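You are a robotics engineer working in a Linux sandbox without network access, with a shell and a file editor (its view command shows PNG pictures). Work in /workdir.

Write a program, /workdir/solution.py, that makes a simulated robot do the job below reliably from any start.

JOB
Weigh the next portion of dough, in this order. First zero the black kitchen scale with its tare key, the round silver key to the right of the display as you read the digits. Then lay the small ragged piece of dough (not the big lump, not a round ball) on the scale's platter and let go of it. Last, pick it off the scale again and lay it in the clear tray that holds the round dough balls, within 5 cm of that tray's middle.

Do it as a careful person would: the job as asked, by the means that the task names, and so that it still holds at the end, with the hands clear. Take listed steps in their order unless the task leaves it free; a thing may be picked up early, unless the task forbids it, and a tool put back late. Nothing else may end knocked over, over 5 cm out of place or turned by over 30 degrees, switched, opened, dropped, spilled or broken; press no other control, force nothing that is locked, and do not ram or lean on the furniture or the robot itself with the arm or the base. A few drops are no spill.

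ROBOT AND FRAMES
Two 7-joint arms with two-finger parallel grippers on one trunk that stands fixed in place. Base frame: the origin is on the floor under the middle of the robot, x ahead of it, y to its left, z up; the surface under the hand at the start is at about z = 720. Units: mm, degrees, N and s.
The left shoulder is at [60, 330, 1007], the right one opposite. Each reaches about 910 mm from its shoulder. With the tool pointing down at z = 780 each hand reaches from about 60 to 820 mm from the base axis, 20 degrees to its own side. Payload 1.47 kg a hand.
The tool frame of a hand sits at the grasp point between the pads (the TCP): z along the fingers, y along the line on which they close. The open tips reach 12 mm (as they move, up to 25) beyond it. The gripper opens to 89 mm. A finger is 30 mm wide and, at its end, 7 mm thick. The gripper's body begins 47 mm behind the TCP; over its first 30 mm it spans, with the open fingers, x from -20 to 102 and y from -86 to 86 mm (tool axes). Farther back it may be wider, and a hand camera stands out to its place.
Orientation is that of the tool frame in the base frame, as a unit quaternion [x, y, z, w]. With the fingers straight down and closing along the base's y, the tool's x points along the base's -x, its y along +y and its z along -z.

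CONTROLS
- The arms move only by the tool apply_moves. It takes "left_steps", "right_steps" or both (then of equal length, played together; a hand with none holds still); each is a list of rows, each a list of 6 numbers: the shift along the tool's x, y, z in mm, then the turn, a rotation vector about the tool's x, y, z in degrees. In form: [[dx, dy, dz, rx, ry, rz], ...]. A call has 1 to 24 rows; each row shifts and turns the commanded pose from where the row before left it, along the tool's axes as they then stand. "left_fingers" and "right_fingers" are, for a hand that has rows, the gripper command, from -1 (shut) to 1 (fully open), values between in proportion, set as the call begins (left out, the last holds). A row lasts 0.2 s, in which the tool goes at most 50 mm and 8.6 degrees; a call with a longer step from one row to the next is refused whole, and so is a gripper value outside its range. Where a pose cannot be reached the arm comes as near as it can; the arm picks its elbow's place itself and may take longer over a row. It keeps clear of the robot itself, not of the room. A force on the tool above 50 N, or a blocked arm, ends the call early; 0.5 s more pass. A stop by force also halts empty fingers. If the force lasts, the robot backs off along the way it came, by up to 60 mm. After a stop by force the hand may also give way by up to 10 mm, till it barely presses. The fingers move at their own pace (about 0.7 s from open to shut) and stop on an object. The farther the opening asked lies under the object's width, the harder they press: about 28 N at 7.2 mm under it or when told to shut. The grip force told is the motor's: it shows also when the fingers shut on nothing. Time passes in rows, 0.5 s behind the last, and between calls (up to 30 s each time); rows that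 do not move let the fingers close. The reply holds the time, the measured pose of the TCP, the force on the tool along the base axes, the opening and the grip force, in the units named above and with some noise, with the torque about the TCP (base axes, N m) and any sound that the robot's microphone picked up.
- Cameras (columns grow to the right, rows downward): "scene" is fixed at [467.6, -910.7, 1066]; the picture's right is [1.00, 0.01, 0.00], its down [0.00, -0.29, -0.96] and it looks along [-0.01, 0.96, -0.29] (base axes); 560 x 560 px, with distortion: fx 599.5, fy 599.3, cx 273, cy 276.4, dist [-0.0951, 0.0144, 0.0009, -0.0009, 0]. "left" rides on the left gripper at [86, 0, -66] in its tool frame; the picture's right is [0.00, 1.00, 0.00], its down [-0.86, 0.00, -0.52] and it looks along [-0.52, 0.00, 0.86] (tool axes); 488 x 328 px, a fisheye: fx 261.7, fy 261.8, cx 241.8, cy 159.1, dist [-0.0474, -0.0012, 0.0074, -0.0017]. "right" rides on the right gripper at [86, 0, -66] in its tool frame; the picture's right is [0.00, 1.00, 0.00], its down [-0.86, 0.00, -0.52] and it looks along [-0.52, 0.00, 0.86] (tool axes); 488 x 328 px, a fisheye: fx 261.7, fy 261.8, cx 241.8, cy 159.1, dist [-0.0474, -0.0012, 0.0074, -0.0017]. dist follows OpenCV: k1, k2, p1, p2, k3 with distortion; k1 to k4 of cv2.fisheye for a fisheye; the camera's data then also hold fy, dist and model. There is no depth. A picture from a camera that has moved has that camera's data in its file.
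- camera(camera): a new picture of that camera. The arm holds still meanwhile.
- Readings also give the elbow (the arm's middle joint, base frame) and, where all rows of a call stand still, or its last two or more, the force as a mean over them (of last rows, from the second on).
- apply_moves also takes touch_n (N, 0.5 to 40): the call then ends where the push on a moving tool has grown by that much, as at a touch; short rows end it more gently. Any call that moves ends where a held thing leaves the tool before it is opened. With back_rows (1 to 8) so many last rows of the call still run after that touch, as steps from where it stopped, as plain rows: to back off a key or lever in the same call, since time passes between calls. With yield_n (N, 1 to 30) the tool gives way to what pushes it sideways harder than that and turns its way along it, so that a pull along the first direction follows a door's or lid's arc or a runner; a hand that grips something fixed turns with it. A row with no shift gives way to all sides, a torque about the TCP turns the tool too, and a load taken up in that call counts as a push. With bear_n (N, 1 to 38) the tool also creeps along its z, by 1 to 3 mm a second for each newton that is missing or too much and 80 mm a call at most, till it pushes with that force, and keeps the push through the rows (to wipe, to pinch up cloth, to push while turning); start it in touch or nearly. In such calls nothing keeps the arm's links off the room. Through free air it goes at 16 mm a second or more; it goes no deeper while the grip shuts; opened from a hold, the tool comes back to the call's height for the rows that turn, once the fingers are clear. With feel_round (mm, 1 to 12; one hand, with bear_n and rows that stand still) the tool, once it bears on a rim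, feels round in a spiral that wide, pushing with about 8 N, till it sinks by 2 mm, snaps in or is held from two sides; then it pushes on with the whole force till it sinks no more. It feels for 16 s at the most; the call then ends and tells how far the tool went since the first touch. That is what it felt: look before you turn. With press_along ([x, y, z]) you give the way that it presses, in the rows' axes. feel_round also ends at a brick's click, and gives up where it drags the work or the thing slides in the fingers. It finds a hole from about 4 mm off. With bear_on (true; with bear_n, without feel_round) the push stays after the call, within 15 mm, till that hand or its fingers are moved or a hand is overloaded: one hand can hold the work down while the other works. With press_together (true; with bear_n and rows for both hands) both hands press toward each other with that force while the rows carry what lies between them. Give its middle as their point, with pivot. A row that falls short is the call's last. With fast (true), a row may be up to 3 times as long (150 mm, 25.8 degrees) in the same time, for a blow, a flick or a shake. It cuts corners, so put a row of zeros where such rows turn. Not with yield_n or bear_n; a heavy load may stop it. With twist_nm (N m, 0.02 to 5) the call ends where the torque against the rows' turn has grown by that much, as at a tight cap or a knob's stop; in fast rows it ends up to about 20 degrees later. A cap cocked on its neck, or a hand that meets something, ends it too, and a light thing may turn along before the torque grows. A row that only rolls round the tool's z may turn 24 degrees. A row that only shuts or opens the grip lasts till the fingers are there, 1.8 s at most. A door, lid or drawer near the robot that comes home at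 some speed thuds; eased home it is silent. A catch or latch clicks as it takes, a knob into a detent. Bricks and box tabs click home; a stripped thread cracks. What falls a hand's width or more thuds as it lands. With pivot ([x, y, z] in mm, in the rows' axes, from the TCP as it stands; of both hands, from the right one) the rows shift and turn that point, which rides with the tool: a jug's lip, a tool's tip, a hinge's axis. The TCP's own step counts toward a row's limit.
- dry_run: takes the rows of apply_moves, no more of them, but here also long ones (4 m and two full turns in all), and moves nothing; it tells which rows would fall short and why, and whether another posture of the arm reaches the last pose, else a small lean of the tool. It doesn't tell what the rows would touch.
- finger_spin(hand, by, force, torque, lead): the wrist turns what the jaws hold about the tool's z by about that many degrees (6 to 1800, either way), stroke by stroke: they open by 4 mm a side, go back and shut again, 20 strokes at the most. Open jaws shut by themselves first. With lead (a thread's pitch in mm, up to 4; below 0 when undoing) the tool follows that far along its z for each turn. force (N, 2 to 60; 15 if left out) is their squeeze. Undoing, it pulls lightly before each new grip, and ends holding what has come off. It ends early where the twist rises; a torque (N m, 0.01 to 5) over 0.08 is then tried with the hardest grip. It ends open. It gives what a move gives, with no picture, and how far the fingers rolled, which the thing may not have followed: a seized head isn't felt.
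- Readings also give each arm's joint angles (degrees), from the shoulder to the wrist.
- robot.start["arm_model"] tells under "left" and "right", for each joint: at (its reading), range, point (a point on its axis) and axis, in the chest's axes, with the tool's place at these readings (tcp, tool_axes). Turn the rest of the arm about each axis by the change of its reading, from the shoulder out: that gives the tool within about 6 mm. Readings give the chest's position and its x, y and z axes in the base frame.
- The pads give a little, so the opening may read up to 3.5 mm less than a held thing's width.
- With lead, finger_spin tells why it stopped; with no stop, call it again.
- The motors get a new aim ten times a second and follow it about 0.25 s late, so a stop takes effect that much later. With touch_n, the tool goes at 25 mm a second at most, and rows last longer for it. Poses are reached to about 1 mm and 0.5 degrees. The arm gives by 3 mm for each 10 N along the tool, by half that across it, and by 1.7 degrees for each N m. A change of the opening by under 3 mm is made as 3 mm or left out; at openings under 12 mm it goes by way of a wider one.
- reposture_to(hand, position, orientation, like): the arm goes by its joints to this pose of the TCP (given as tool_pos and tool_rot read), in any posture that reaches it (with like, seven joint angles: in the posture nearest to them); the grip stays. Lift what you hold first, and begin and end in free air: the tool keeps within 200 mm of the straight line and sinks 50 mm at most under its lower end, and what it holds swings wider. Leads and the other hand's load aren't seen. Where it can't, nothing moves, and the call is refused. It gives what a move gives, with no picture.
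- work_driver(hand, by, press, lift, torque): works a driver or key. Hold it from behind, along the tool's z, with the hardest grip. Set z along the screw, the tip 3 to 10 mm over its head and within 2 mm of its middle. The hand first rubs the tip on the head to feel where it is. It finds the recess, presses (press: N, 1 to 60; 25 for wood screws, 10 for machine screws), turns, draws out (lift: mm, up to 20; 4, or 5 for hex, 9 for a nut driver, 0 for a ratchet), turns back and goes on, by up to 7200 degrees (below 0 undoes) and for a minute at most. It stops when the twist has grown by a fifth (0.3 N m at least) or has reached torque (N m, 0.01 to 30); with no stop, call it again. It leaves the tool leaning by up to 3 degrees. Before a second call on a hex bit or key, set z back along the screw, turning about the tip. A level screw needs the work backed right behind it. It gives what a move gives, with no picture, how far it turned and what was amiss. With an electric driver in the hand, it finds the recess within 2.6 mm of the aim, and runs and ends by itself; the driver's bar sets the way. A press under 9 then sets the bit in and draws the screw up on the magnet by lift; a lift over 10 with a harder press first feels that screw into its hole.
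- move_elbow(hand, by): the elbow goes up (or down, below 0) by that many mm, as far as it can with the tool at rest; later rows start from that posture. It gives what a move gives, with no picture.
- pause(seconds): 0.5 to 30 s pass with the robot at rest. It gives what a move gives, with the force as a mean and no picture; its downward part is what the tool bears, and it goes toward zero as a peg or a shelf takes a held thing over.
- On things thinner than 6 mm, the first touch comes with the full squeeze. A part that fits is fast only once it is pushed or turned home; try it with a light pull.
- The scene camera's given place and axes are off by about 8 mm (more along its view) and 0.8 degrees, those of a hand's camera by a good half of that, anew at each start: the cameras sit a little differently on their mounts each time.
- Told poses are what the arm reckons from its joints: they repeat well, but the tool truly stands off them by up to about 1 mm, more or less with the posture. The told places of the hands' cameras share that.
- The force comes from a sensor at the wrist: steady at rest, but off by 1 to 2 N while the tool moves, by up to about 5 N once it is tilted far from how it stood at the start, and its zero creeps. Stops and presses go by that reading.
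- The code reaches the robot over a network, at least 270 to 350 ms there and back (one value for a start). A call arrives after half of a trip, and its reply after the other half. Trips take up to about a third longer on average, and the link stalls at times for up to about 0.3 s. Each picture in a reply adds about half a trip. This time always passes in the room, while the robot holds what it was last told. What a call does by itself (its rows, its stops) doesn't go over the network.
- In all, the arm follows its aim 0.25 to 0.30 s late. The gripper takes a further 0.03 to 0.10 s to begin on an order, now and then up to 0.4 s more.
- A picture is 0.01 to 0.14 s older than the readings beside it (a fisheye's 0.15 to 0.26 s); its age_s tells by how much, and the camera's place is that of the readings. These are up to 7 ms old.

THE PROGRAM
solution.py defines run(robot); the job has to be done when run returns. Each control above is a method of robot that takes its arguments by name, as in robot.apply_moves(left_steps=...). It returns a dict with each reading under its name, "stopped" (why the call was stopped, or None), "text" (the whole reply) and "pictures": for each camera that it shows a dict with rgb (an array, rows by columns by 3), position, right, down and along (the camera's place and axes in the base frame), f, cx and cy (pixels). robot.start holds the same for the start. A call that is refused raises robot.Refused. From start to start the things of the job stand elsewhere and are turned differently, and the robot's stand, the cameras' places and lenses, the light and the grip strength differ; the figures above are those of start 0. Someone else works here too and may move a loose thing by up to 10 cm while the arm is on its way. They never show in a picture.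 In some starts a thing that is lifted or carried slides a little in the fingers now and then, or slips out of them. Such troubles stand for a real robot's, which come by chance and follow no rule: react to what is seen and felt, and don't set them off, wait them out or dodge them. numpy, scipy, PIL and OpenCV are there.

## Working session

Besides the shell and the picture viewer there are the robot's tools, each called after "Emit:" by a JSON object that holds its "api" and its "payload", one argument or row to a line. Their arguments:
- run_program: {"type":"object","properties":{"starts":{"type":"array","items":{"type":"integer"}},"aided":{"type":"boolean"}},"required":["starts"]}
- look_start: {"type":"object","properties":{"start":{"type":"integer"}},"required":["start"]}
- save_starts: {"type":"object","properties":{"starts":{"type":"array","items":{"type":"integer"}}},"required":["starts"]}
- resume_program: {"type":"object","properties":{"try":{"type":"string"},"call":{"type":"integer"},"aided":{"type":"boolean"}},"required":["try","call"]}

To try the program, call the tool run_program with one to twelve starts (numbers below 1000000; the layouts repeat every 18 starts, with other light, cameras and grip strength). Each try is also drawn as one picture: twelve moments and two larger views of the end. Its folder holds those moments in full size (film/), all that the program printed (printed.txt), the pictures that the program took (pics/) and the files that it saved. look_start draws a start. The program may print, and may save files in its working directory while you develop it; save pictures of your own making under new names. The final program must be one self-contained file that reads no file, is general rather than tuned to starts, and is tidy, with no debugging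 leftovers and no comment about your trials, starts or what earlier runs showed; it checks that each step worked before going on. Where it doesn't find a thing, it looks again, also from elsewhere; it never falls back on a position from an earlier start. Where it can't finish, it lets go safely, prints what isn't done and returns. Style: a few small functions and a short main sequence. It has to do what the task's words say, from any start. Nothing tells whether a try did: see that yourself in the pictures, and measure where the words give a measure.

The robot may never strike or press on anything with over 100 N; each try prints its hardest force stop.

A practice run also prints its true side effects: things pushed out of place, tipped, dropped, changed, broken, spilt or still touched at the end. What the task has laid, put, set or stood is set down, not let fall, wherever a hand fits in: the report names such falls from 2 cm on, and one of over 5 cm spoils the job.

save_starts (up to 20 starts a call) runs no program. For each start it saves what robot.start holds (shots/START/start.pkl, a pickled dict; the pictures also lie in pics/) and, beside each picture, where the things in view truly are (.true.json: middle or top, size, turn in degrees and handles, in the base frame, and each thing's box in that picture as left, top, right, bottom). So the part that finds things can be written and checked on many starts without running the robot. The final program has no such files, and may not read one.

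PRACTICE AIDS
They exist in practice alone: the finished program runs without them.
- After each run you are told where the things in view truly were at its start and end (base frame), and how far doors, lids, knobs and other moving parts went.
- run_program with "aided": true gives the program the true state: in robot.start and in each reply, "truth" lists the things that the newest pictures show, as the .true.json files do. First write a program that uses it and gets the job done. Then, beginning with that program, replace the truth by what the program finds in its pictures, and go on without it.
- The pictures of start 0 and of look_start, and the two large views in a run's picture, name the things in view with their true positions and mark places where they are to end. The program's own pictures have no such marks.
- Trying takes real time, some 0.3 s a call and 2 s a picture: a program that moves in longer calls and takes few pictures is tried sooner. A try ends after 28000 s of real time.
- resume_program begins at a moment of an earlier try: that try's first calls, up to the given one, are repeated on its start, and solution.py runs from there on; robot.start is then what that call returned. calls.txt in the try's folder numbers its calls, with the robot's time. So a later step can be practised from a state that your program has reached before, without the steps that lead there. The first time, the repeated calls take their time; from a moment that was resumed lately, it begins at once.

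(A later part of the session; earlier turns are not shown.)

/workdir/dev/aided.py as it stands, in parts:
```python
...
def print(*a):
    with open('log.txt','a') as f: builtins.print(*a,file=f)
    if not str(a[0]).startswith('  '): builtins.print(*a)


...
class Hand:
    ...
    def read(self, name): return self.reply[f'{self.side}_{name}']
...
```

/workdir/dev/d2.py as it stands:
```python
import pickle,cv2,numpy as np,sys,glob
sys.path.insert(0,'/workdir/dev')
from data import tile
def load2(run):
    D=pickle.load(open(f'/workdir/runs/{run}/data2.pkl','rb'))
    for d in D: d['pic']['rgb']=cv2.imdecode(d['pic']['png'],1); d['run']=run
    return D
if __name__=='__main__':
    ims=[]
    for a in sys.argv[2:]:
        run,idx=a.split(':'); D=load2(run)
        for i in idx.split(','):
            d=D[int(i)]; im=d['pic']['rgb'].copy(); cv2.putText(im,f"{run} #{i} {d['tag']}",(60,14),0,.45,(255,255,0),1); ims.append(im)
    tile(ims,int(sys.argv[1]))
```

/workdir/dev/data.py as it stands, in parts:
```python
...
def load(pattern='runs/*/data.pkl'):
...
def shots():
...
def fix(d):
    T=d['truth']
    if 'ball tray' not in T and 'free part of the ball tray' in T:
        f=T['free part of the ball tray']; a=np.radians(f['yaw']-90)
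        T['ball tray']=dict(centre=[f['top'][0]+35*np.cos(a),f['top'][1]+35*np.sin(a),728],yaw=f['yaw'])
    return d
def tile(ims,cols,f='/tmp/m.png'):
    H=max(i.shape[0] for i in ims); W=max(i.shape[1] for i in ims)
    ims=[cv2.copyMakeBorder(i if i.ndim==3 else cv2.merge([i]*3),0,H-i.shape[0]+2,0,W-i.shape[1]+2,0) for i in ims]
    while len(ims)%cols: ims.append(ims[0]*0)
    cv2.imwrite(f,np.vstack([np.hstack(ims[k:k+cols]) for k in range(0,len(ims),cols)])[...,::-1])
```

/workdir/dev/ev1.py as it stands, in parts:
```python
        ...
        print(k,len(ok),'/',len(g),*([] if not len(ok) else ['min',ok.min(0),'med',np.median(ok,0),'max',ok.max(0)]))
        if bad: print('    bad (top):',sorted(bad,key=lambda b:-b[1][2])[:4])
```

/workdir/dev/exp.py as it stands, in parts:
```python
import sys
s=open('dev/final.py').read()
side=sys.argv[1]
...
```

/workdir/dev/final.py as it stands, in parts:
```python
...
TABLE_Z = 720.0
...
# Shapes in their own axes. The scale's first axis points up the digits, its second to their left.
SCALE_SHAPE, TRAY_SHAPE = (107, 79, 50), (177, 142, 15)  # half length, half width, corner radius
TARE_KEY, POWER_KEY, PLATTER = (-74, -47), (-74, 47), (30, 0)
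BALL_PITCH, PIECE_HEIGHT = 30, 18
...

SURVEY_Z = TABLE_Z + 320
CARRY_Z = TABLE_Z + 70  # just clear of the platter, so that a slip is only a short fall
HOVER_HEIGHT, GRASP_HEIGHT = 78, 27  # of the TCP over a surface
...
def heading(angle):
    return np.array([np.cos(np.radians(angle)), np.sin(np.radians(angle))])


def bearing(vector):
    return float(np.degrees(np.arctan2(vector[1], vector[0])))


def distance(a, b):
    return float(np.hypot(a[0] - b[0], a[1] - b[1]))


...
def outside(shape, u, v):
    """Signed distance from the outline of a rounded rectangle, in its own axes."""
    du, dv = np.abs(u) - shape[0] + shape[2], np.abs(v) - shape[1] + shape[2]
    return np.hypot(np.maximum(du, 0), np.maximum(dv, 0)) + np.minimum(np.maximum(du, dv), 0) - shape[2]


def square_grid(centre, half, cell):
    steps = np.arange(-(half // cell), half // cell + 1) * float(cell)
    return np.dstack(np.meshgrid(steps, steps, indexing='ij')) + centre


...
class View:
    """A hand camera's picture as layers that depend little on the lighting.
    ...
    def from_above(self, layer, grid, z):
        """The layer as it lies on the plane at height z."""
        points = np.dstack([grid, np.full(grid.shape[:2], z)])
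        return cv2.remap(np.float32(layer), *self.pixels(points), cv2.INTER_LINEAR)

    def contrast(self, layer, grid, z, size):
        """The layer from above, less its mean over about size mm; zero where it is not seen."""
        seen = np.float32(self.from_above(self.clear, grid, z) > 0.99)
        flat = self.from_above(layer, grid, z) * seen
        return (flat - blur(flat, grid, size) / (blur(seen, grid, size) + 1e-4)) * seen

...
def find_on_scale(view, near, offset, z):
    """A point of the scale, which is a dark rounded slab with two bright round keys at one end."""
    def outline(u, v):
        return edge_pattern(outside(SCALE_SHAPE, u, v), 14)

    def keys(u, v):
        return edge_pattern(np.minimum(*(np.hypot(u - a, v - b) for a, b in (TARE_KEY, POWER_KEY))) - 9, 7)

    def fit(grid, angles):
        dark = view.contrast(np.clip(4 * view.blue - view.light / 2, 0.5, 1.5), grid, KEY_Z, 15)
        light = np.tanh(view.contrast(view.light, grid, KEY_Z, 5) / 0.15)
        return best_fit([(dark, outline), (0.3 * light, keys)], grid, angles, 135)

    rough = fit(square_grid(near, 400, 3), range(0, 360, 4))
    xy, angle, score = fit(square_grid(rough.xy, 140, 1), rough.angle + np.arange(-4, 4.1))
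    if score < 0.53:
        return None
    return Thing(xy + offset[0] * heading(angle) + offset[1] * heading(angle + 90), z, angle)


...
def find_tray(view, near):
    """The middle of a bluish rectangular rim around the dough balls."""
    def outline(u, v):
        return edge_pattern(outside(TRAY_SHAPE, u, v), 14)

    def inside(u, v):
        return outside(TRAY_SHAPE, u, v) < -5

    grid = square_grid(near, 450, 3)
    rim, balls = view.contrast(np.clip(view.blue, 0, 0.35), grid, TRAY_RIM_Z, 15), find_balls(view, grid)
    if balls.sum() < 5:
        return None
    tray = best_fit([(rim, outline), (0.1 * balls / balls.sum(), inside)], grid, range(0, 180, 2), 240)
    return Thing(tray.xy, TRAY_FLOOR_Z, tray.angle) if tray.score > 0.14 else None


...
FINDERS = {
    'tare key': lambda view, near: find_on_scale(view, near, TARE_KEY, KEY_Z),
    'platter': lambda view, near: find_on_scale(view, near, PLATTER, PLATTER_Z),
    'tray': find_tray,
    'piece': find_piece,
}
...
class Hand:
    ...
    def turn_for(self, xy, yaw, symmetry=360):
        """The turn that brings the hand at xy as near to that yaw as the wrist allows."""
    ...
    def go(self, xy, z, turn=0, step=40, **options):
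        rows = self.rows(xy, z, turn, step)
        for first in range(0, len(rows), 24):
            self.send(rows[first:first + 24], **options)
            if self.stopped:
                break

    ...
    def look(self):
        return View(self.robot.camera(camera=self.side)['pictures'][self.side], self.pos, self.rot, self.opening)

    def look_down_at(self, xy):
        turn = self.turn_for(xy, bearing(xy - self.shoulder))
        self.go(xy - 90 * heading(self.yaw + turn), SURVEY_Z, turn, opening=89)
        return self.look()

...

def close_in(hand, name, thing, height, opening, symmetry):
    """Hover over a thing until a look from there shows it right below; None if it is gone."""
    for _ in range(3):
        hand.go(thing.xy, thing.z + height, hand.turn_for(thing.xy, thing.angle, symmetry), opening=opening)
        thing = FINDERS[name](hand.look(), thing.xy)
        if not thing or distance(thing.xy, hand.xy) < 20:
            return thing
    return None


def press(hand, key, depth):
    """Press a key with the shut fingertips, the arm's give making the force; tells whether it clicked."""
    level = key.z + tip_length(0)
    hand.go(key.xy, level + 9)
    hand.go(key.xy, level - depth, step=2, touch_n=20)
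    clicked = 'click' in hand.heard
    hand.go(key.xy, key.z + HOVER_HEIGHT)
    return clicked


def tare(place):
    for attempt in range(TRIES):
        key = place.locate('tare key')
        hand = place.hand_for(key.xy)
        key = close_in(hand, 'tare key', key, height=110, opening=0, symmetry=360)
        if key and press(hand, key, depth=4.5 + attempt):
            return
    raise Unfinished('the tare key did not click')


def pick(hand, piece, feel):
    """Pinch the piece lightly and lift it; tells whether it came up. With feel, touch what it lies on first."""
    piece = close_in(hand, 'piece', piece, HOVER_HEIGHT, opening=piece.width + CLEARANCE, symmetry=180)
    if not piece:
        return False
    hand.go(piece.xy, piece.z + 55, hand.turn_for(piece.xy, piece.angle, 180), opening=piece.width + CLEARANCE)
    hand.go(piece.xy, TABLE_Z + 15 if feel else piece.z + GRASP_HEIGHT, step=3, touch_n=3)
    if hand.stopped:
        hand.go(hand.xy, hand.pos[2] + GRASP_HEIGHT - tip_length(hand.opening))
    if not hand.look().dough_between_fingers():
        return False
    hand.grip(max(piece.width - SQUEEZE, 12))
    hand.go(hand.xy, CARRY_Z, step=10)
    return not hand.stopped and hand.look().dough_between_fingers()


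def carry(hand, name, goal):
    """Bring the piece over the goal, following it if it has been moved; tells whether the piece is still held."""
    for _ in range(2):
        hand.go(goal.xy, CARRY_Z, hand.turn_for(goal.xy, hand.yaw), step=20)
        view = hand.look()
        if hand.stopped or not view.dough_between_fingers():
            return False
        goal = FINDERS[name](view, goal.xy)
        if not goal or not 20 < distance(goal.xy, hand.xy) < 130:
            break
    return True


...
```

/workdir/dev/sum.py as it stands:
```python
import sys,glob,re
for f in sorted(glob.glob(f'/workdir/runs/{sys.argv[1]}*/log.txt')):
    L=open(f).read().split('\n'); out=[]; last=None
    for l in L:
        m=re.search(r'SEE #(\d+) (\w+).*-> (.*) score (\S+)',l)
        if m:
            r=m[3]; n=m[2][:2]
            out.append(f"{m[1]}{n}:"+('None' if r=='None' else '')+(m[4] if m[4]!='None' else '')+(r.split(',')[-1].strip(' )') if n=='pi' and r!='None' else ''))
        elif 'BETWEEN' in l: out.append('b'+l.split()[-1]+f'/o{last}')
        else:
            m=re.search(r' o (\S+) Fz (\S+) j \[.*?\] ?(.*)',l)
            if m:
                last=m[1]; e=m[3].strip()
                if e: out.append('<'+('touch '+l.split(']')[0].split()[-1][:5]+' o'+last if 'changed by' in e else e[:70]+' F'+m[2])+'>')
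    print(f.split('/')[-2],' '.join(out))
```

Emit:
{"api": "run_program", "payload": {
  "starts": [16,9,23,10,12,13]
}}

```text
start 16: the program ran to its end; ended at 127 s after 66 calls; force stops 0; side effects: none; picture: runs/016_start16/film.png
truly, at the start (base frame, mm): tare key middle [377.0, -47.0, 741.0], slid to -0.0 (shut 0.0, open 2.0); torn dough piece middle [449.0, 172.0, 727.0]; scale platter top [480.0, 0.0, 748.0], turned -90.0 degrees; free part of the ball tray top [661.0, -276.0, 723.0], turned -95.0 degrees; power key middle [377.0, 47.0, 741.0], slid to -0.0 (shut 0.0, open 2.0); dough ball middle [474.0, -229.0, 735.0]; dough ball middle [477.0, -199.0, 735.0]; dough ball middle [472.0, -259.0, 735.0]; dough ball middle [480.0, -170.0, 735.0]; dough ball middle [470.0, -289.0, 734.0]; dough ball middle [505.0, -233.0, 735.0]; dough ball middle [507.0, -203.0, 735.0]; dough ball middle [483.0, -140.0, 735.0]; dough ball middle [503.0, -263.0, 735.0]; dough ball middle [510.0, -173.0, 735.0]; kitchen scale middle [451.0, 0.0, 734.0], turned -90.0 degrees
truly, at the end (base frame, mm): tare key middle [377.0, -47.0, 741.0], slid to -0.0 (shut 0.0, open 2.0); torn dough piece middle [630.0, -276.0, 732.0]; scale platter top [481.0, 0.0, 748.0], turned -90.0 degrees; free part of the ball tray top [661.0, -276.0, 723.0], turned -95.0 degrees; dough ball middle [505.0, -233.0, 735.0]; dough ball middle [503.0, -263.0, 735.0]; dough ball middle [507.0, -203.0, 735.0]; dough ball middle [501.0, -292.0, 735.0]; dough ball middle [510.0, -173.0, 735.0]; dough ball middle [474.0, -229.0, 735.0]; dough ball middle [472.0, -259.0, 735.0]; dough ball middle [477.0, -199.0, 735.0]; dough ball middle [470.0, -289.0, 734.0]; dough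 ball middle [480.0, -170.0, 735.0]; dough ball middle [513.0, -144.0, 735.0]; dough ball middle [500.0, -323.0, 735.0]
truly, parts that move: tare key slides from 0 (shut) to 2 (open) mm: -0 at the start, -0 to 1.5 on the way, -0 at the end; power key slides from 0 (shut) to 2 (open) mm: -0 at the start, -0 to -0 on the way, -0 at the end
Done: the scale was tared, and the piece was weighed and lies in the tray.

start 9: the program ran to its end; ended at 115 s after 64 calls; force stops 0; side effects: none; picture: runs/016_start9/film.png
truly, at the start (base frame, mm): tare key middle [427.0, 3.0, 741.0], slid to -0.0 (shut 0.0, open 2.0); torn dough piece middle [499.0, 222.0, 727.0]; scale platter top [530.0, 50.0, 748.0], turned -90.0 degrees; free part of the ball tray top [637.0, -378.0, 723.0], turned 98.0 degrees; ball tray middle [672.0, -373.0, 728.0], turned 98.0 degrees; kitchen scale middle [500.0, 50.0, 734.0], turned -90.0 degrees; power key middle [427.0, 97.0, 741.0], slid to -0.0 (shut 0.0, open 2.0); dough ball middle [772.0, -237.0, 735.0]; dough ball middle [778.0, -267.0, 735.0]; dough lump middle [796.0, 305.0, 746.0]; dough ball middle [784.0, -296.0, 735.0]; dough ball middle [789.0, -326.0, 735.0]; dough tray middle [803.0, 274.0, 728.0], turned 88.0 degrees; dough ball middle [794.0, -355.0, 735.0]; dough ball middle [807.0, -233.0, 735.0]; dough ball middle [812.0, -263.0, 735.0]
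truly, at the end (base frame, mm): tare key middle [427.0, 3.0, 741.0], slid to -0.0 (shut 0.0, open 2.0); torn dough piece middle [676.0, -377.0, 733.0]; scale platter top [531.0, 50.0, 748.0], turned -90.0 degrees; free part of the ball tray top [637.0, -378.0, 723.0], turned 98.0 degrees; ball tray middle [672.0, -373.0, 728.0], turned 98.0 degrees; dough ball middle [784.0, -296.0, 735.0]; dough ball middle [778.0, -267.0, 735.0]; dough ball middle [789.0, -326.0, 735.0]; dough ball middle [772.0, -237.0, 735.0]; dough ball middle [794.0, -355.0, 735.0]; dough ball middle [799.0, -384.0, 735.0]; dough ball middle [817.0, -293.0, 734.0]; dough ball middle [804.0, -414.0, 735.0]; dough ball middle [820.0, -322.0, 734.0]; dough ball middle [812.0, -263.0, 735.0]; dough ball middle [825.0, -351.0, 735.0]
truly, parts that move: tare key slides from 0 (shut) to 2 (open) mm: -0 at the start, -0 to 1.3 on the way, -0 at the end; power key slides from 0 (shut) to 2 (open) mm: -0 at the start, -0 to -0 on the way, -0 at the end
Done: the scale was tared, and the piece was weighed and lies in the tray.

start 23: the program ran to its end; ended at 127 s after 73 calls; force stops 0; side effects: none; picture: runs/016_start23/film.png
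truly, at the start (base frame, mm): tare key middle [427.0, 103.0, 741.0], slid to -0.0 (shut 0.0, open 2.0); torn dough piece middle [499.0, 322.0, 727.0]; scale platter top [530.0, 150.0, 748.0], turned -90.0 degrees; free part of the ball tray top [739.0, -235.0, 723.0], turned 78.0 degrees; power key middle [427.0, 197.0, 741.0], slid to -0.0 (shut 0.0, open 2.0); kitchen scale middle [500.0, 150.0, 734.0], turned -90.0 degrees; dough lump middle [796.0, 405.0, 746.0]; dough tray middle [803.0, 374.0, 728.0], turned 88.0 degrees
truly, at the end (base frame, mm): tare key middle [427.0, 103.0, 741.0], slid to -0.0 (shut 0.0, open 2.0); torn dough piece middle [815.0, -282.0, 732.0]; scale platter top [531.0, 150.0, 748.0], turned -90.0 degrees; free part of the ball tray top [739.0, -236.0, 723.0], turned 78.0 degrees; ball tray middle [773.0, -243.0, 728.0], turned 78.0 degrees; dough ball middle [894.0, -267.0, 735.0]; dough ball middle [888.0, -297.0, 735.0]; dough ball middle [899.0, -238.0, 735.0]; dough ball middle [883.0, -326.0, 735.0]; dough ball middle [905.0, -209.0, 735.0]; dough ball middle [876.0, -356.0, 735.0]; dough ball middle [908.0, -179.0, 735.0]; dough ball middle [870.0, -385.0, 735.0]; dough ball middle [924.0, -275.0, 735.0]; dough ball middle [918.0, -305.0, 735.0]; dough ball middle [930.0, -246.0, 734.0]
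truly, parts that move: tare key slides from 0 (shut) to 2 (open) mm: -0 at the start, -0 to 1.5 on the way, -0 at the end; power key slides from 0 (shut) to 2 (open) mm: -0 at the start, -0 to -0 on the way, -0 at the end
Done: the scale was tared, and the piece was weighed and lies in the tray.

start 10: the program ran to its end; ended at 105 s after 64 calls; force stops 0; side effects: none; picture: runs/016_start10/film.png
truly, at the start (base frame, mm): tare key middle [377.0, 53.0, 741.0], slid to -0.0 (shut 0.0, open 2.0); torn dough piece middle [449.0, 272.0, 727.0]; scale platter top [481.0, 100.0, 748.0], turned -90.0 degrees; free part of the ball tray top [604.0, -306.0, 723.0], turned 71.0 degrees; power key middle [377.0, 147.0, 741.0], slid to -0.0 (shut 0.0, open 2.0); kitchen scale middle [451.0, 100.0, 734.0], turned -90.0 degrees; ball tray middle [637.0, -317.0, 728.0], turned 71.0 degrees; dough lump middle [746.0, 355.0, 746.0]; dough tray middle [753.0, 324.0, 728.0], turned 88.0 degrees
truly, at the end (base frame, mm): tare key middle [377.0, 53.0, 741.0], slid to -0.0 (shut 0.0, open 2.0); torn dough piece middle [637.0, -316.0, 731.0]; scale platter top [480.0, 100.0, 748.0], turned -90.0 degrees; free part of the ball tray top [604.0, -306.0, 723.0], turned 71.0 degrees; ball tray middle [637.0, -317.0, 728.0], turned 71.0 degrees; dough ball middle [763.0, -327.0, 735.0]; dough ball middle [754.0, -355.0, 735.0]; dough ball middle [772.0, -298.0, 735.0]; dough ball middle [745.0, -384.0, 735.0]; dough ball middle [779.0, -269.0, 735.0]; dough ball middle [736.0, -412.0, 735.0]; dough ball middle [787.0, -240.0, 735.0]; dough ball middle [727.0, -441.0, 735.0]; dough ball middle [792.0, -338.0, 734.0]; dough ball middle [783.0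, -367.0, 735.0]; dough ball middle [802.0, -310.0, 734.0]
truly, parts that move: tare key slides from 0 (shut) to 2 (open) mm: -0 at the start, -0 to 1.5 on the way, -0 at the end; power key slides from 0 (shut) to 2 (open) mm: -0 at the start, -0 to -0 on the way, -0 at the end
Done: the scale was tared, and the piece was weighed and lies in the tray.

start 12: the program ran to its end; ended at 111 s after 62 calls; force stops 0; side effects: none; picture: runs/016_start12/film.png
truly, at the start (base frame, mm): tare key middle [377.0, 53.0, 741.0], slid to -0.0 (shut 0.0, open 2.0); torn dough piece middle [449.0, 272.0, 727.0]; scale platter top [481.0, 100.0, 748.0], turned -90.0 degrees; free part of the ball tray top [670.0, -334.0, 723.0], turned 174.0 degrees; power key middle [377.0, 147.0, 741.0], slid to -0.0 (shut 0.0, open 2.0); kitchen scale middle [451.0, 100.0, 734.0], turned -90.0 degrees; dough ball middle [570.0, -135.0, 735.0]; dough ball middle [565.0, -170.0, 735.0]; dough ball middle [600.0, -137.0, 735.0]; dough ball middle [596.0, -171.0, 735.0]; dough ball middle [631.0, -140.0, 734.0]; dough ball middle [626.0, -172.0, 735.0]; dough ball middle [660.0, -143.0, 734.0]; dough ball middle [656.0, -174.0, 735.0]; dough ball middle [690.0, -145.0, 735.0]; dough ball middle [685.0, -176.0, 735.0]
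truly, at the end (base frame, mm): tare key middle [377.0, 53.0, 741.0], slid to -0.0 (shut 0.0, open 2.0); torn dough piece middle [668.0, -289.0, 732.0]; scale platter top [481.0, 100.0, 748.0], turned -90.0 degrees; free part of the ball tray top [670.0, -334.0, 723.0], turned 174.0 degrees; dough ball middle [596.0, -171.0, 735.0]; dough ball middle [565.0, -170.0, 735.0]; dough ball middle [626.0, -172.0, 735.0]; dough ball middle [656.0, -174.0, 735.0]; dough ball middle [600.0, -137.0, 735.0]; dough ball middle [570.0, -135.0, 735.0]; dough ball middle [631.0, -140.0, 734.0]; dough ball middle [685.0, -176.0, 735.0]; dough ball middle [660.0, -143.0, 734.0]; ball tray middle [674.0, -299.0, 728.0], turned 174.0 degrees; dough ball middle [690.0, -145.0, 735.0]; dough ball middle [715.0, -178.0, 735.0]
truly, parts that move: tare key slides from 0 (shut) to 2 (open) mm: -0 at the start, -0 to 1.5 on the way, -0 at the end; power key slides from 0 (shut) to 2 (open) mm: -0 at the start, -0 to -0 on the way, -0 at the end
Done: the scale was tared, and the piece was weighed and lies in the tray.

start 13: the program ran to its end; ended at 111 s after 66 calls; force stops 0; side effects: none; picture: runs/016_start13/film.png
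truly, at the start (base frame, mm): tare key middle [377.0, 53.0, 741.0], slid to -0.0 (shut 0.0, open 2.0); torn dough piece middle [449.0, 272.0, 727.0]; scale platter top [480.0, 100.0, 748.0], turned -90.0 degrees; free part of the ball tray top [652.0, -257.0, 723.0], turned 106.0 degrees; kitchen scale middle [450.0, 100.0, 734.0], turned -90.0 degrees; power key middle [377.0, 147.0, 741.0], slid to -0.0 (shut 0.0, open 2.0); ball tray middle [686.0, -248.0, 728.0], turned 106.0 degrees; dough ball middle [767.0, -100.0, 735.0]; dough ball middle [777.0, -129.0, 735.0]; dough ball middle [787.0, -157.0, 735.0]; dough ball middle [796.0, -185.0, 735.0]; dough ball middle [801.0, -92.0, 735.0]; dough ball middle [810.0, -120.0, 735.0]; dough ball middle [805.0, -213.0, 735.0]; dough ball middle [819.0, -149.0, 734.0]; dough lump middle [746.0, 355.0, 746.0]
truly, at the end (base frame, mm): tare key middle [378.0, 53.0, 741.0], slid to -0.0 (shut 0.0, open 2.0); torn dough piece middle [734.0, -264.0, 732.0]; scale platter top [481.0, 100.0, 748.0], turned -90.0 degrees; free part of the ball tray top [652.0, -257.0, 723.0], turned 106.0 degrees; ball tray middle [686.0, -248.0, 728.0], turned 106.0 degrees; dough ball middle [796.0, -185.0, 735.0]; dough ball middle [805.0, -213.0, 735.0]; dough ball middle [787.0, -157.0, 735.0]; dough ball middle [777.0, -129.0, 735.0]; dough ball middle [813.0, -242.0, 735.0]; dough ball middle [767.0, -100.0, 735.0]; dough ball middle [822.0, -271.0, 735.0]; dough ball middle [826.0, -178.0, 734.0]; dough ball middle [835.0, -206.0, 735.0]; dough ball middle [819.0, -149.0, 734.0]; dough ball middle [830.0, -300.0, 735.0]
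truly, parts that move: tare key slides from 0 (shut) to 2 (open) mm: -0 at the start, -0 to 1.5 on the way, -0 at the end; power key slides from 0 (shut) to 2 (open) mm: -0 at the start, -0 to -0 on the way, -0 at the end
Done: the scale was tared, and the piece was weighed and lies in the tray.
```

```bash
cd /workdir; python3 dev/sum.py 016; grep -h "SEE.*tray" runs/016_start23/log.txt runs/016_start13/log.txt
```

```text
016_start10 0ta:1.059 1ta:0.764 2ta:0.592 <click F4.4> 3pi:37.5 4pi:36.3 5pl:1.066 6pl:1.025 7pi:32.3 b0.37/o63.6 b0.74/o23.8 b0.78/o23.8 10pl:None0.463 <touch 772.5 o24.2> 11pi:34.1 12pl:1.046 13pi:34.8 14tr:None 15tr:0.183 16tr:0.21 17pi:28.8 b0.32/o60.8 b0.66/o19.9 b0.43/o19.9 20tr:None <touch 749. o19.9> 21pi:26.4 22tr:0.2
016_start12 0ta:1.071 1ta:0.781 2ta:0.603 <click F8.7> 3pi:34.3 4pi:36.1 5pl:1.069 6pl:1.057 7pi:29.9 b0.32/o62.0 b0.61/o19.5 b0.56/o19.2 10pl:0.623 <touch 772.9 o19.5> 11pi:28.4 12pl:1.08 13pi:29.5 14tr:0.146 15tr:0.188 16pi:24.9 b0.35/o56.8 b0.65/o14.8 b0.51/o14.8 19tr:None0.123 <touch 749.9 o14.8> 20pi:21.8 21tr:0.189
016_start13 0ta:1.067 1ta:0.777 2ta:0.531 <click F6.4> 3pi:36.1 4pi:35.1 5pl:1.071 6pl:1.054 7pi:30.6 b0.34/o62.8 b0.58/o22.0 b0.59/o22.0 10pl:0.584 <touch 772.9 o22.4> 11pi:29.7 12pl:1.07 13pi:30.1 14tr:None0.135 15tr:0.164 16tr:0.159 17tr:0.161 18pi:26.4 b0.34/o58.0 b0.67/o15.6 b0.58/o15.6 21tr:None0.133 <touch 749. o15.6> 22pi:22.5 23tr:0.162
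016_start16 0ta:1.001 1ta:0.691 2ta:0.635 <click F5.8> 3pi:33.6 4pi:33.7 5pl:1.031 6pl:1.074 7pi:28.7 b0.31/o60.8 b0.57/o18.4 b0.56/o18.4 10pl:0.571 <touch 773. o18.4> 11pi:26.8 12pl:1.085 13pi:29.1 14tr:0.162 15tr:0.246 16pi:22.4 b0.28/o54.0 b0.54/o14.3 b0.28/o14.3 19tr:0.15 <touch 750.3 o14.3> 20pi:21.2 21tr:0.242
016_start23 0ta:0.957 1ta:0.716 2ta:0.627 <click F8.3> 3pi:36.3 4pi:35.0 5pl:0.947 6pi:29.5 b0.31/o61.9 b0.61/o19.2 b0.61/o19.2 9pl:0.566 <touch 773.4 o19.2> 10pi:29.0 11pl:1.053 12pi:30.3 13tr:None 14tr:None0.132 15tr:None 16tr:None 17tr:0.159 18tr:0.163 19tr:0.162 20pi:25.5 b0.33/o58.1 b0.67/o17.3 b0.65/o16.8 23tr:None0.121 <touch 750.8 o16.8> 24pi:24.7 25tr:0.168
016_start9 0ta:0.94 1ta:0.774 2ta:0.575 <click F4.0> 3pi:34.6 4pi:34.3 5pl:0.935 6pl:1.084 7pi:30.1 b0.33/o62.1 b0.64/o19.6 b0.63/o19.6 10pl:0.662 <touch 772.3 o19.6> 11pi:28.5 12pl:1.094 13pi:27.8 14tr:None 15tr:0.187 16tr:0.208 17pi:23.0 b0.3/o54.7 b0.56/o13.6 b0.36/o13.3 20tr:None0.129 <touch 750.7 o13.6> 21pi:19.4 22tr:0.211
  66.2   SEE #13 tray near [490 140] -> None score None
  71.4   SEE #14 tray near [ 620 -240] -> None score 0.132
  76.8   SEE #15 tray near [420 330] -> None score None
  82.3   SEE #16 tray near [ 420 -120] -> None score None
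  85.5   SEE #17 tray near [ 750 -100] -> (array([ 771., -241.]), 723.0, 168, 0.0) score 0.159
  88.4   SEE #18 tray near [ 771. -241.] -> (array([ 813., -283.]), 723.0, 78, 0.0) score 0.163
  91.8   SEE #19 tray near [ 813. -283.] -> (array([ 813., -283.]), 723.0, 78, 0.0) score 0.162
 113.3   SEE #23 tray near [ 813. -283.] -> None score 0.121
 126.0   SEE #25 tray near [ 813. -283.] -> (array([ 813., -283.]), 723.0, 78, 0.0) score 0.168
  65.3   SEE #14 tray near [490 140] -> None score 0.135
  72.0   SEE #15 tray near [ 620 -240] -> (array([ 680., -243.]), 723.0, 16, 0.0) score 0.164
  75.2   SEE #16 tray near [ 680. -243.] -> (array([ 737., -261.]), 723.0, 106, 0.0) score 0.159
  77.9   SEE #17 tray near [ 737. -261.] -> (array([ 734., -261.]), 723.0, 106, 0.0) score 0.161
  98.2   SEE #21 tray near [ 734. -261.] -> None score 0.133
 110.8   SEE #23 tray near [ 734. -261.] -> (array([ 737., -261.]), 723.0, 106, 0.0) score 0.162
```

```bash
cd /workdir; cat > /tmp/c.py <<'E'
import sys; sys.path.insert(0,'dev')
from d2 import *; from final import *
ims=[]
for run,i,true in (('016_start23',19,(773,-243,168)),('016_start13',17,(686,-248,16))):
    d=load2(run)[i]; v=View(d['pic'],d['pos'],Rotation.from_quat(d['quat']),d['opening'])
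    g=square_grid(np.array(true[:2]),300,1.5)[::-1,::-1]
    top=np.uint8(np.dstack([v.from_above(d['pic']['rgb'][...,k],g,735) for k in range(3)])).copy()
    rim=np.uint8(np.clip(128+v.contrast(np.clip(v.blue,0,.35),g,735,15)*900,0,255))
    for (x,y,a),col in ((true,(0,255,0)),((*d['found'][0],d['found'][2]),(255,0,0))):
        o=g-np.array([x,y]); e=outside(TRAY_SHAPE,o@heading(a),o@heading(a+90)); top[(np.abs(e-6)<.8)]=col
    ims+=[d['pic']['rgb'],top,rim]
tile(ims,3)
E
python3 /tmp/c.py
```

```text
(no output)
```

View /tmp/m.png

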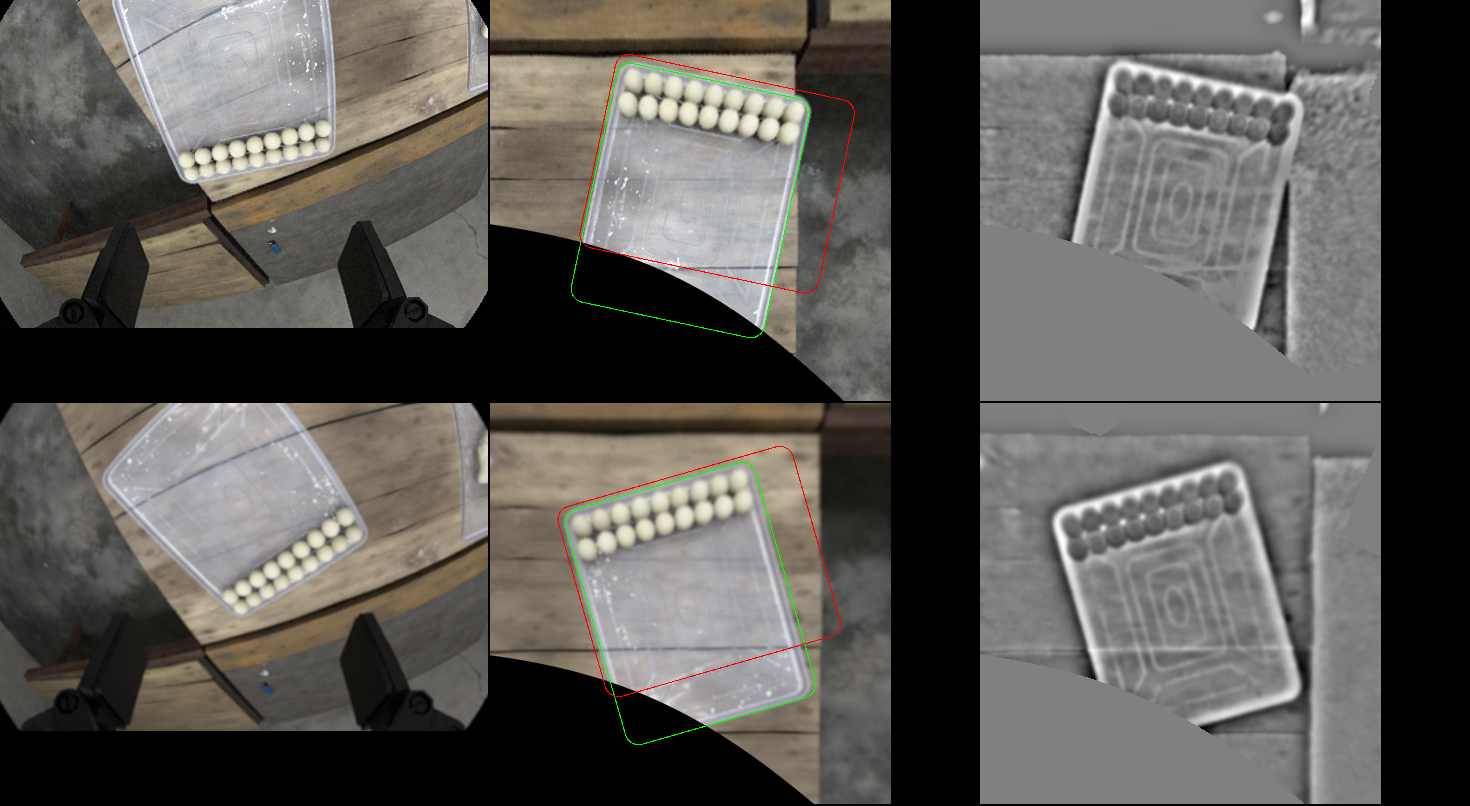

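```bash
cd /workdir; cat > dev/alld.py <<'E'
import sys; sys.path.insert(0,'/workdir/dev')
from d2 import *; from data import load, shots, fix
import os
def layouts():
    f='/workdir/dev/layouts.pkl'
    if not os.path.exists(f): pickle.dump({int(d['run'][1:]):d['truth'] for d in shots()[:36]},open(f,'wb'))
    return pickle.load(open(f,'rb'))
def everything(old=True):
    L=layouts(); A=[fix(d) for d in load() if d['side']!='scene'] if old else []
    for f in sorted(glob.glob('/workdir/runs/*/data2.pkl')):
        run=f.split('/')[-2]
        for i,d in enumerate(load2(run)):
            d['truth']=L[int(run.split('start')[1])%18]; d['run']=f'{run}#{i}'; A.append(d)
    return A
E
cat > /tmp/c.py <<'E'
import sys; sys.path.insert(0,'dev')
from alld import *; from final import *
print({k:(T['ball tray'].get('size')) for k,T in layouts().items()})
for d in everything():
    if d['side']!='right' or d['pos'][2]<1000 or d['tag'] not in('tray','survey'): continue
    T=d['truth']['ball tray']; v=View(d['pic'],d['pos'],Rotation.from_quat(d['quat']),d['opening'])
    a=T['yaw']+90; g0=square_grid((0,0),220,1); g=np.array(T['centre'][:2])+g0[...,:1]*heading(a)+g0[...,1:]*heading(a+90)
    rim=v.contrast(np.clip(v.blue,0,.35),g,735,15); r=[]
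    for prof,h in ((rim[:,120:320].mean(1),177),(rim[100:340].mean(0),142)):
        dp=np.gradient(ndimage.gaussian_filter1d(prof,2))
        lo=220-h-22+np.argmax(dp[220-h-22:220-h+22]); hi=220+h-22+np.argmin(dp[220+h-22:220+h+22])
        r.append(f'half {(hi-lo)/2:.1f} off {(hi+lo)/2-220:5.1f} ({dp[lo]*1000:.0f},{-dp[hi]*1000:.0f})')
    print(d['run'],d['tag'],*r)
E
python3 /tmp/c.py
```

```text
{0: [288.0, 361.0, 16.0], 1: [288.0, 361.0, 16.0], 2: [288.0, 361.0, 16.0], 3: [288.0, 361.0, 16.0], 4: [288.0, 361.0, 16.0], 5: [288.0, 361.0, 16.0], 6: [288.0, 361.0, 16.0], 7: [288.0, 361.0, 16.0], 8: [288.0, 361.0, 16.0], 9: [288.0, 361.0, 16.0], 10: [288.0, 361.0, 16.0], 11: None, 12: [288.0, 361.0, 16.0], 13: [288.0, 361.0, 16.0], 14: None, 15: [288.0, 361.0, 16.0], 16: [288.0, 361.0, 16.0], 17: [288.0, 361.0, 16.0]}
007_start0 survey half 170.5 off  -5.5 (23,-0) half 143.5 off   6.5 (28,21)
007_start0 tray half 179.5 off   4.5 (18,29) half 143.5 off   6.5 (26,20)
007_start6 survey half 164.5 off   8.5 (0,18) half 146.0 off  -7.0 (21,21)
007_start6 tray half 182.5 off  -9.5 (28,14) half 146.0 off  -8.0 (17,25)
008_start1 survey half 183.5 off  -2.5 (17,21) half 145.5 off   3.5 (9,24)
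008_start1 tray half 184.0 off  -4.0 (19,24) half 147.0 off   2.0 (15,26)
008_start11 survey half 185.5 off  -0.5 (27,13) half 146.5 off  -2.5 (28,13)
008_start11 tray half 185.0 off  -1.0 (29,10) half 147.0 off  -3.0 (29,16)
008_start14 survey half 180.5 off  -2.5 (26,7) half 143.0 off  -1.0 (26,14)
008_start15 survey half 180.0 off  -2.0 (15,17) half 143.5 off   9.5 (14,21)
008_start15 tray half 179.5 off  -1.5 (17,16) half 143.5 off   8.5 (15,23)
008_start2 survey half 177.5 off  -0.5 (26,15) half 141.5 off   4.5 (8,29)
008_start2 tray half 177.5 off   1.5 (21,22) half 141.0 off   3.0 (16,30)
008_start3 survey half 177.5 off   2.5 (14,29) half 141.5 off   0.5 (22,24)
008_start3 tray half 177.5 off   1.5 (16,29) half 141.5 off   0.5 (21,26)
008_start4 survey half 180.0 off   5.0 (15,17) half 144.5 off  -2.5 (20,10)
008_start4 tray half 180.5 off   4.5 (18,16) half 144.0 off  -3.0 (22,13)
008_start5 survey half 181.0 off   5.0 (8,26) half 145.0 off   4.0 (19,16)
008_start5 tray half 180.0 off   5.0 (13,27) half 145.0 off   2.0 (24,14)
008_start8 survey half 182.5 off   4.5 (34,14) half 145.0 off   2.0 (27,18)
008_start8 tray half 182.5 off   4.5 (34,12) half 145.0 off   0.0 (27,18)
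008_start9 survey half 181.0 off  -6.0 (13,25) half 145.5 off   4.5 (27,9)
008_start9 tray half 179.5 off  -4.5 (17,26) half 145.0 off   6.0 (27,10)
012_start0#16 tray half 179.0 off   5.0 (18,30) half 143.0 off   6.0 (26,22)
012_start0#22 tray half 179.5 off   4.5 (18,30) half 143.5 off   6.5 (25,24)
012_start17#16 tray half 179.5 off   3.5 (21,22) half 144.0 off   1.0 (16,6)
012_start17#17 tray half 180.0 off   2.0 (19,22) half 144.5 off   1.5 (17,27)
012_start17#23 tray half 179.0 off   2.0 (20,22) half 143.5 off   3.5 (18,27)
012_start6#16 tray half 183.0 off  -7.0 (32,14) half 146.5 off  -8.5 (18,25)
012_start6#22 tray half 183.0 off  -5.0 (33,13) half 146.0 off -11.0 (22,22)
016_start10#15 tray half 182.0 off  -4.0 (14,29) half 145.0 off   2.0 (26,11)
016_start10#16 tray half 181.0 off  -3.0 (18,30) half 145.0 off   3.0 (26,16)
016_start10#22 tray half 181.0 off  -3.0 (18,30) half 145.0 off   3.0 (26,16)
016_start12#15 tray half 185.5 off  -2.5 (26,9) half 146.5 off  -5.5 (28,16)
016_start12#21 tray half 185.5 off  -2.5 (27,8) half 146.5 off  -5.5 (29,16)
016_start13#15 tray half 186.0 off  -3.0 (8,24) half 148.0 off  -3.0 (23,14)
016_start13#16 tray half 185.5 off  -1.5 (14,23) half 147.5 off  -3.5 (24,16)
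016_start13#17 tray half 185.0 off   0.0 (17,14) half 147.5 off  -4.5 (19,18)
016_start13#23 tray half 185.5 off  -1.5 (17,14) half 148.0 off  -4.0 (20,18)
016_start16#15 tray half 180.0 off   4.0 (31,13) half 144.0 off  -1.0 (17,24)
016_start16#21 tray half 180.5 off   4.5 (31,14) half 143.5 off  -1.5 (18,24)
016_start23#14 tray half 188.5 off -10.5 (8,23) half 148.5 off   1.5 (10,16)
016_start23#16 tray half 191.5 off  -7.5 (0,11) half 133.5 off -13.5 (14,-0)
016_start23#17 tray half 187.0 off  -7.0 (9,25) half 149.0 off   6.0 (24,10)
016_start23#18 tray half 185.5 off  -4.5 (15,28) half 148.0 off   1.0 (25,17)
016_start23#19 tray half 172.5 off -15.5 (18,-0) half 148.0 off   1.0 (24,18)
016_start23#25 tray half 171.5 off -16.5 (18,-0) half 148.0 off   1.0 (24,18)
016_start9#15 tray half 180.0 off  -4.0 (14,25) half 145.0 off   5.0 (25,3)
016_start9#16 tray half 179.5 off  -2.5 (19,26) half 144.5 off   6.5 (28,10)
016_start9#22 tray half 179.0 off  -2.0 (19,26) half 144.0 off   7.0 (28,10)
```

```bash
cd /workdir; python3 - <<'E'
s=open('dev/final.py').read()
def rep(a,b):
    global s
    assert s.count(a)==1,(s.count(a),a); s=s.replace(a,b)
rep("(177, 142, 15)","(181, 145, 15)")
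rep('''    """The middle of a bluish rectangular rim around the dough balls."""''','''    """The middle of a bluish rectangular rim that has rows of dough balls along one of its short sides."""''')
rep('''    def inside(u, v):
        return outside(TRAY_SHAPE, u, v) < -5
''','''    def ends(u, v):
        return (outside(TRAY_SHAPE, u, v) < -5) * np.where(np.abs(u) > TRAY_SHAPE[0] - 3 * BALL_PITCH, 1, 0.3)
''')
rep("balls.sum(), inside)]","balls.sum(), ends)]")
rep("self.go(xy - 90 * heading(self.yaw + turn), SURVEY_Z, turn, opening=89)","self.go(xy - VIEW_AHEAD * heading(self.yaw + turn), SURVEY_Z, turn, opening=89)")
rep("SURVEY_Z = TABLE_Z + 320\n","SURVEY_Z, VIEW_AHEAD = TABLE_Z + 320, 135  # from that height the picture's middle lies this far ahead of the TCP\n")
rep("depth=4.5 + attempt","depth=5.5 + attempt")
open('dev/final.py','w').write(s)
E
cat > dev/ev2.py <<'E'
import sys,time; sys.path.insert(0,'/workdir/dev')
from alld import *; import final; from final import *
import collections
from multiprocessing import Pool
cv2.setNumThreads(1)
A=everything()
def view(d): return View(d['pic'],d['pos'],Rotation.from_quat(d['quat']),d['opening'])
_bf=final.best_fit; S=[]
def bf(terms,grid,angles,size):
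    r=_bf(terms,grid,angles,size); S.append((r,terms,grid,size)); return r
final.best_fit=bf
def tr(i):
    d=A[i]; v=view(d); S.clear(); find_tray(v,d.get('near',d['pos'][:2]+100*heading(bearing(-v.tool_rot.apply([1,0,0]))))); T=d['truth']['ball tray']
    if not S: return None
    t,terms,grid,size=S[-1]; alt=_bf(terms,grid,t.angle+90+np.arange(-4,5,2),size)
    return np.round([distance(t.xy,T['centre']),(t.angle-T['yaw'])%180-90,t.score,t.score-alt.score],3)
def sc(i):
    d=A[i]; v=view(d); S.clear(); find_on_scale(v,d.get('near',d['pos'][:2]),TARE_KEY,0); t=S[-1][0]
    xy=t.xy+TARE_KEY[0]*heading(t.angle)+TARE_KEY[1]*heading(t.angle+90)
    return np.round([distance(xy,d['truth']['tare key']['centre']),(t.angle+180)%360-180,t.score],2)
def cls(d): return d['tag']+':'+d['side'][0]+('H' if d['pos'][2]>1000 else 'L')
if __name__=='__main__':
    f=globals()[sys.argv[1]]; I=[i for i,d in enumerate(A) if cls(d).replace(' ','_') in sys.argv[3:]]
    R=Pool(2).map(f,I); G=collections.defaultdict(list)
    for i,r in zip(I,R): G[cls(A[i])].append((A[i]['run'],r))
    np.set_printoptions(suppress=True,linewidth=200); thr=float(sys.argv[2])
    for k,g in G.items():
        none=[n for n,r in g if r is None]; g=[x for x in g if x[1] is not None]
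        ok=np.array([r for _,r in g if r[0]<thr]); bad=[(n,r.tolist()) for n,r in g if r[0]>=thr]
        print(k,len(ok),'/',len(g),'none',len(none),*([] if not len(ok) else ['min',ok.min(0),'med',np.median(ok,0),'max',ok.max(0)]))
        if bad: print('    bad (top):',sorted(bad,key=lambda b:-b[1][2])[:5])
E
time python3 dev/ev2.py tr 22 survey:lH survey:rH tray:rH tray:lH tray:rL tray_end:rH tray_end:rL parked:lH parked:lL carried:rL
```

```text
survey:lH 2 / 4 none 8 min [ 4.273 -2.     0.128  0.024] med [ 8.031 -0.5    0.146  0.044] max [11.789  1.     0.164  0.064]
    bad (top): [('008_start8', [260.837, 3.0, 0.117, 0.026]), ('008_start14', [289.003, 1.0, 0.096, 0.012])]
survey:rH 12 / 12 none 0 min [ 0.944 -1.     0.206  0.066] med [5.981  0.     0.2175 0.099 ] max [10.263  1.     0.242  0.127]
parked:lH 0 / 0 none 8
tray:rH 37 / 37 none 1 min [ 0.36  -2.     0.156  0.06 ] med [5.657 0.    0.22  0.104] max [14.318  1.     0.253  0.128]
carried:rL 7 / 8 none 3 min [ 2.651 -5.     0.124  0.032] med [11.622 -1.     0.129  0.038] max [15.458  2.     0.144  0.046]
    bad (top): [('008_start2', [52.466, 89.0, 0.136, 0.006])]
tray_end:rH 8 / 8 none 0 min [ 1.233 -1.     0.212  0.095] med [ 6.421  -0.5     0.229   0.1045] max [13.827  1.     0.245  0.115]
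tray_end:rL 3 / 3 none 0 min [3.757 0.    0.144 0.037] med [4.721 0.    0.208 0.096] max [7.232 3.    0.214 0.099]
parked:lL 0 / 0 none 3
tray:lH 6 / 6 none 4 min [ 1.    -1.     0.143  0.047] med [ 6.1895 -0.5     0.1745  0.071 ] max [13.038  1.     0.203  0.095]
tray:rL 8 / 8 none 1 min [ 1.414 -5.     0.117  0.014] med [11.5435 -0.5     0.13    0.04  ] max [16.763  2.     0.143  0.057]
real	0m39.638s
user	1m13.120s
sys	0m1.475s
```

```bash
cd /workdir; python3 - <<'E'
s=open('dev/final.py').read()
def rep(a,b):
    global s
    assert s.count(a)==1,(s.count(a),a); s=s.replace(a,b)
rep("    if score < 0.53:\n","    if score < (0.55 if view.tool_pos[2] > SURVEY_Z - 100 else 0.4):  # close up, the fingers hide part of it\n")
rep("tray.score > 0.14 ","tray.score > 0.145 ")
a=s.index("def close_in("); b=s.index("def press(")
s=s[:a]+'''def close_in(hand, name, thing, opening, symmetry):
    """Hover over a thing and see it from close by; None if it is no longer there."""
    hand.go(thing.xy, thing.z + HOVER_HEIGHT, hand.turn_for(thing.xy, thing.angle, symmetry), opening=opening)
    thing = FINDERS[name](hand.look(), thing.xy)
    return thing if thing and distance(thing.xy, hand.xy) < 35 else None


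'''+s[b:]
rep("key, height=110, opening=0","key, opening=0")
rep("piece, HOVER_HEIGHT, opening=","piece, opening=")
rep('''        goal = FINDERS[name](view, goal.xy)
        if not goal or not 20 < distance(goal.xy, hand.xy) < 130:
            break
''','''        seen = FINDERS[name](view, goal.xy)
        if not (seen and 20 < distance(seen.xy, goal.xy) < 130 and heading(seen.angle) @ heading(goal.angle) > 0.8):
            break
        goal = seen
''')
open('dev/final.py','w').write(s)
E
cat dev/final.py dev/shim.py > solution.py; python3 -c "import solution"; awk 'length>120' dev/final.py
```

```text
(no output)
```

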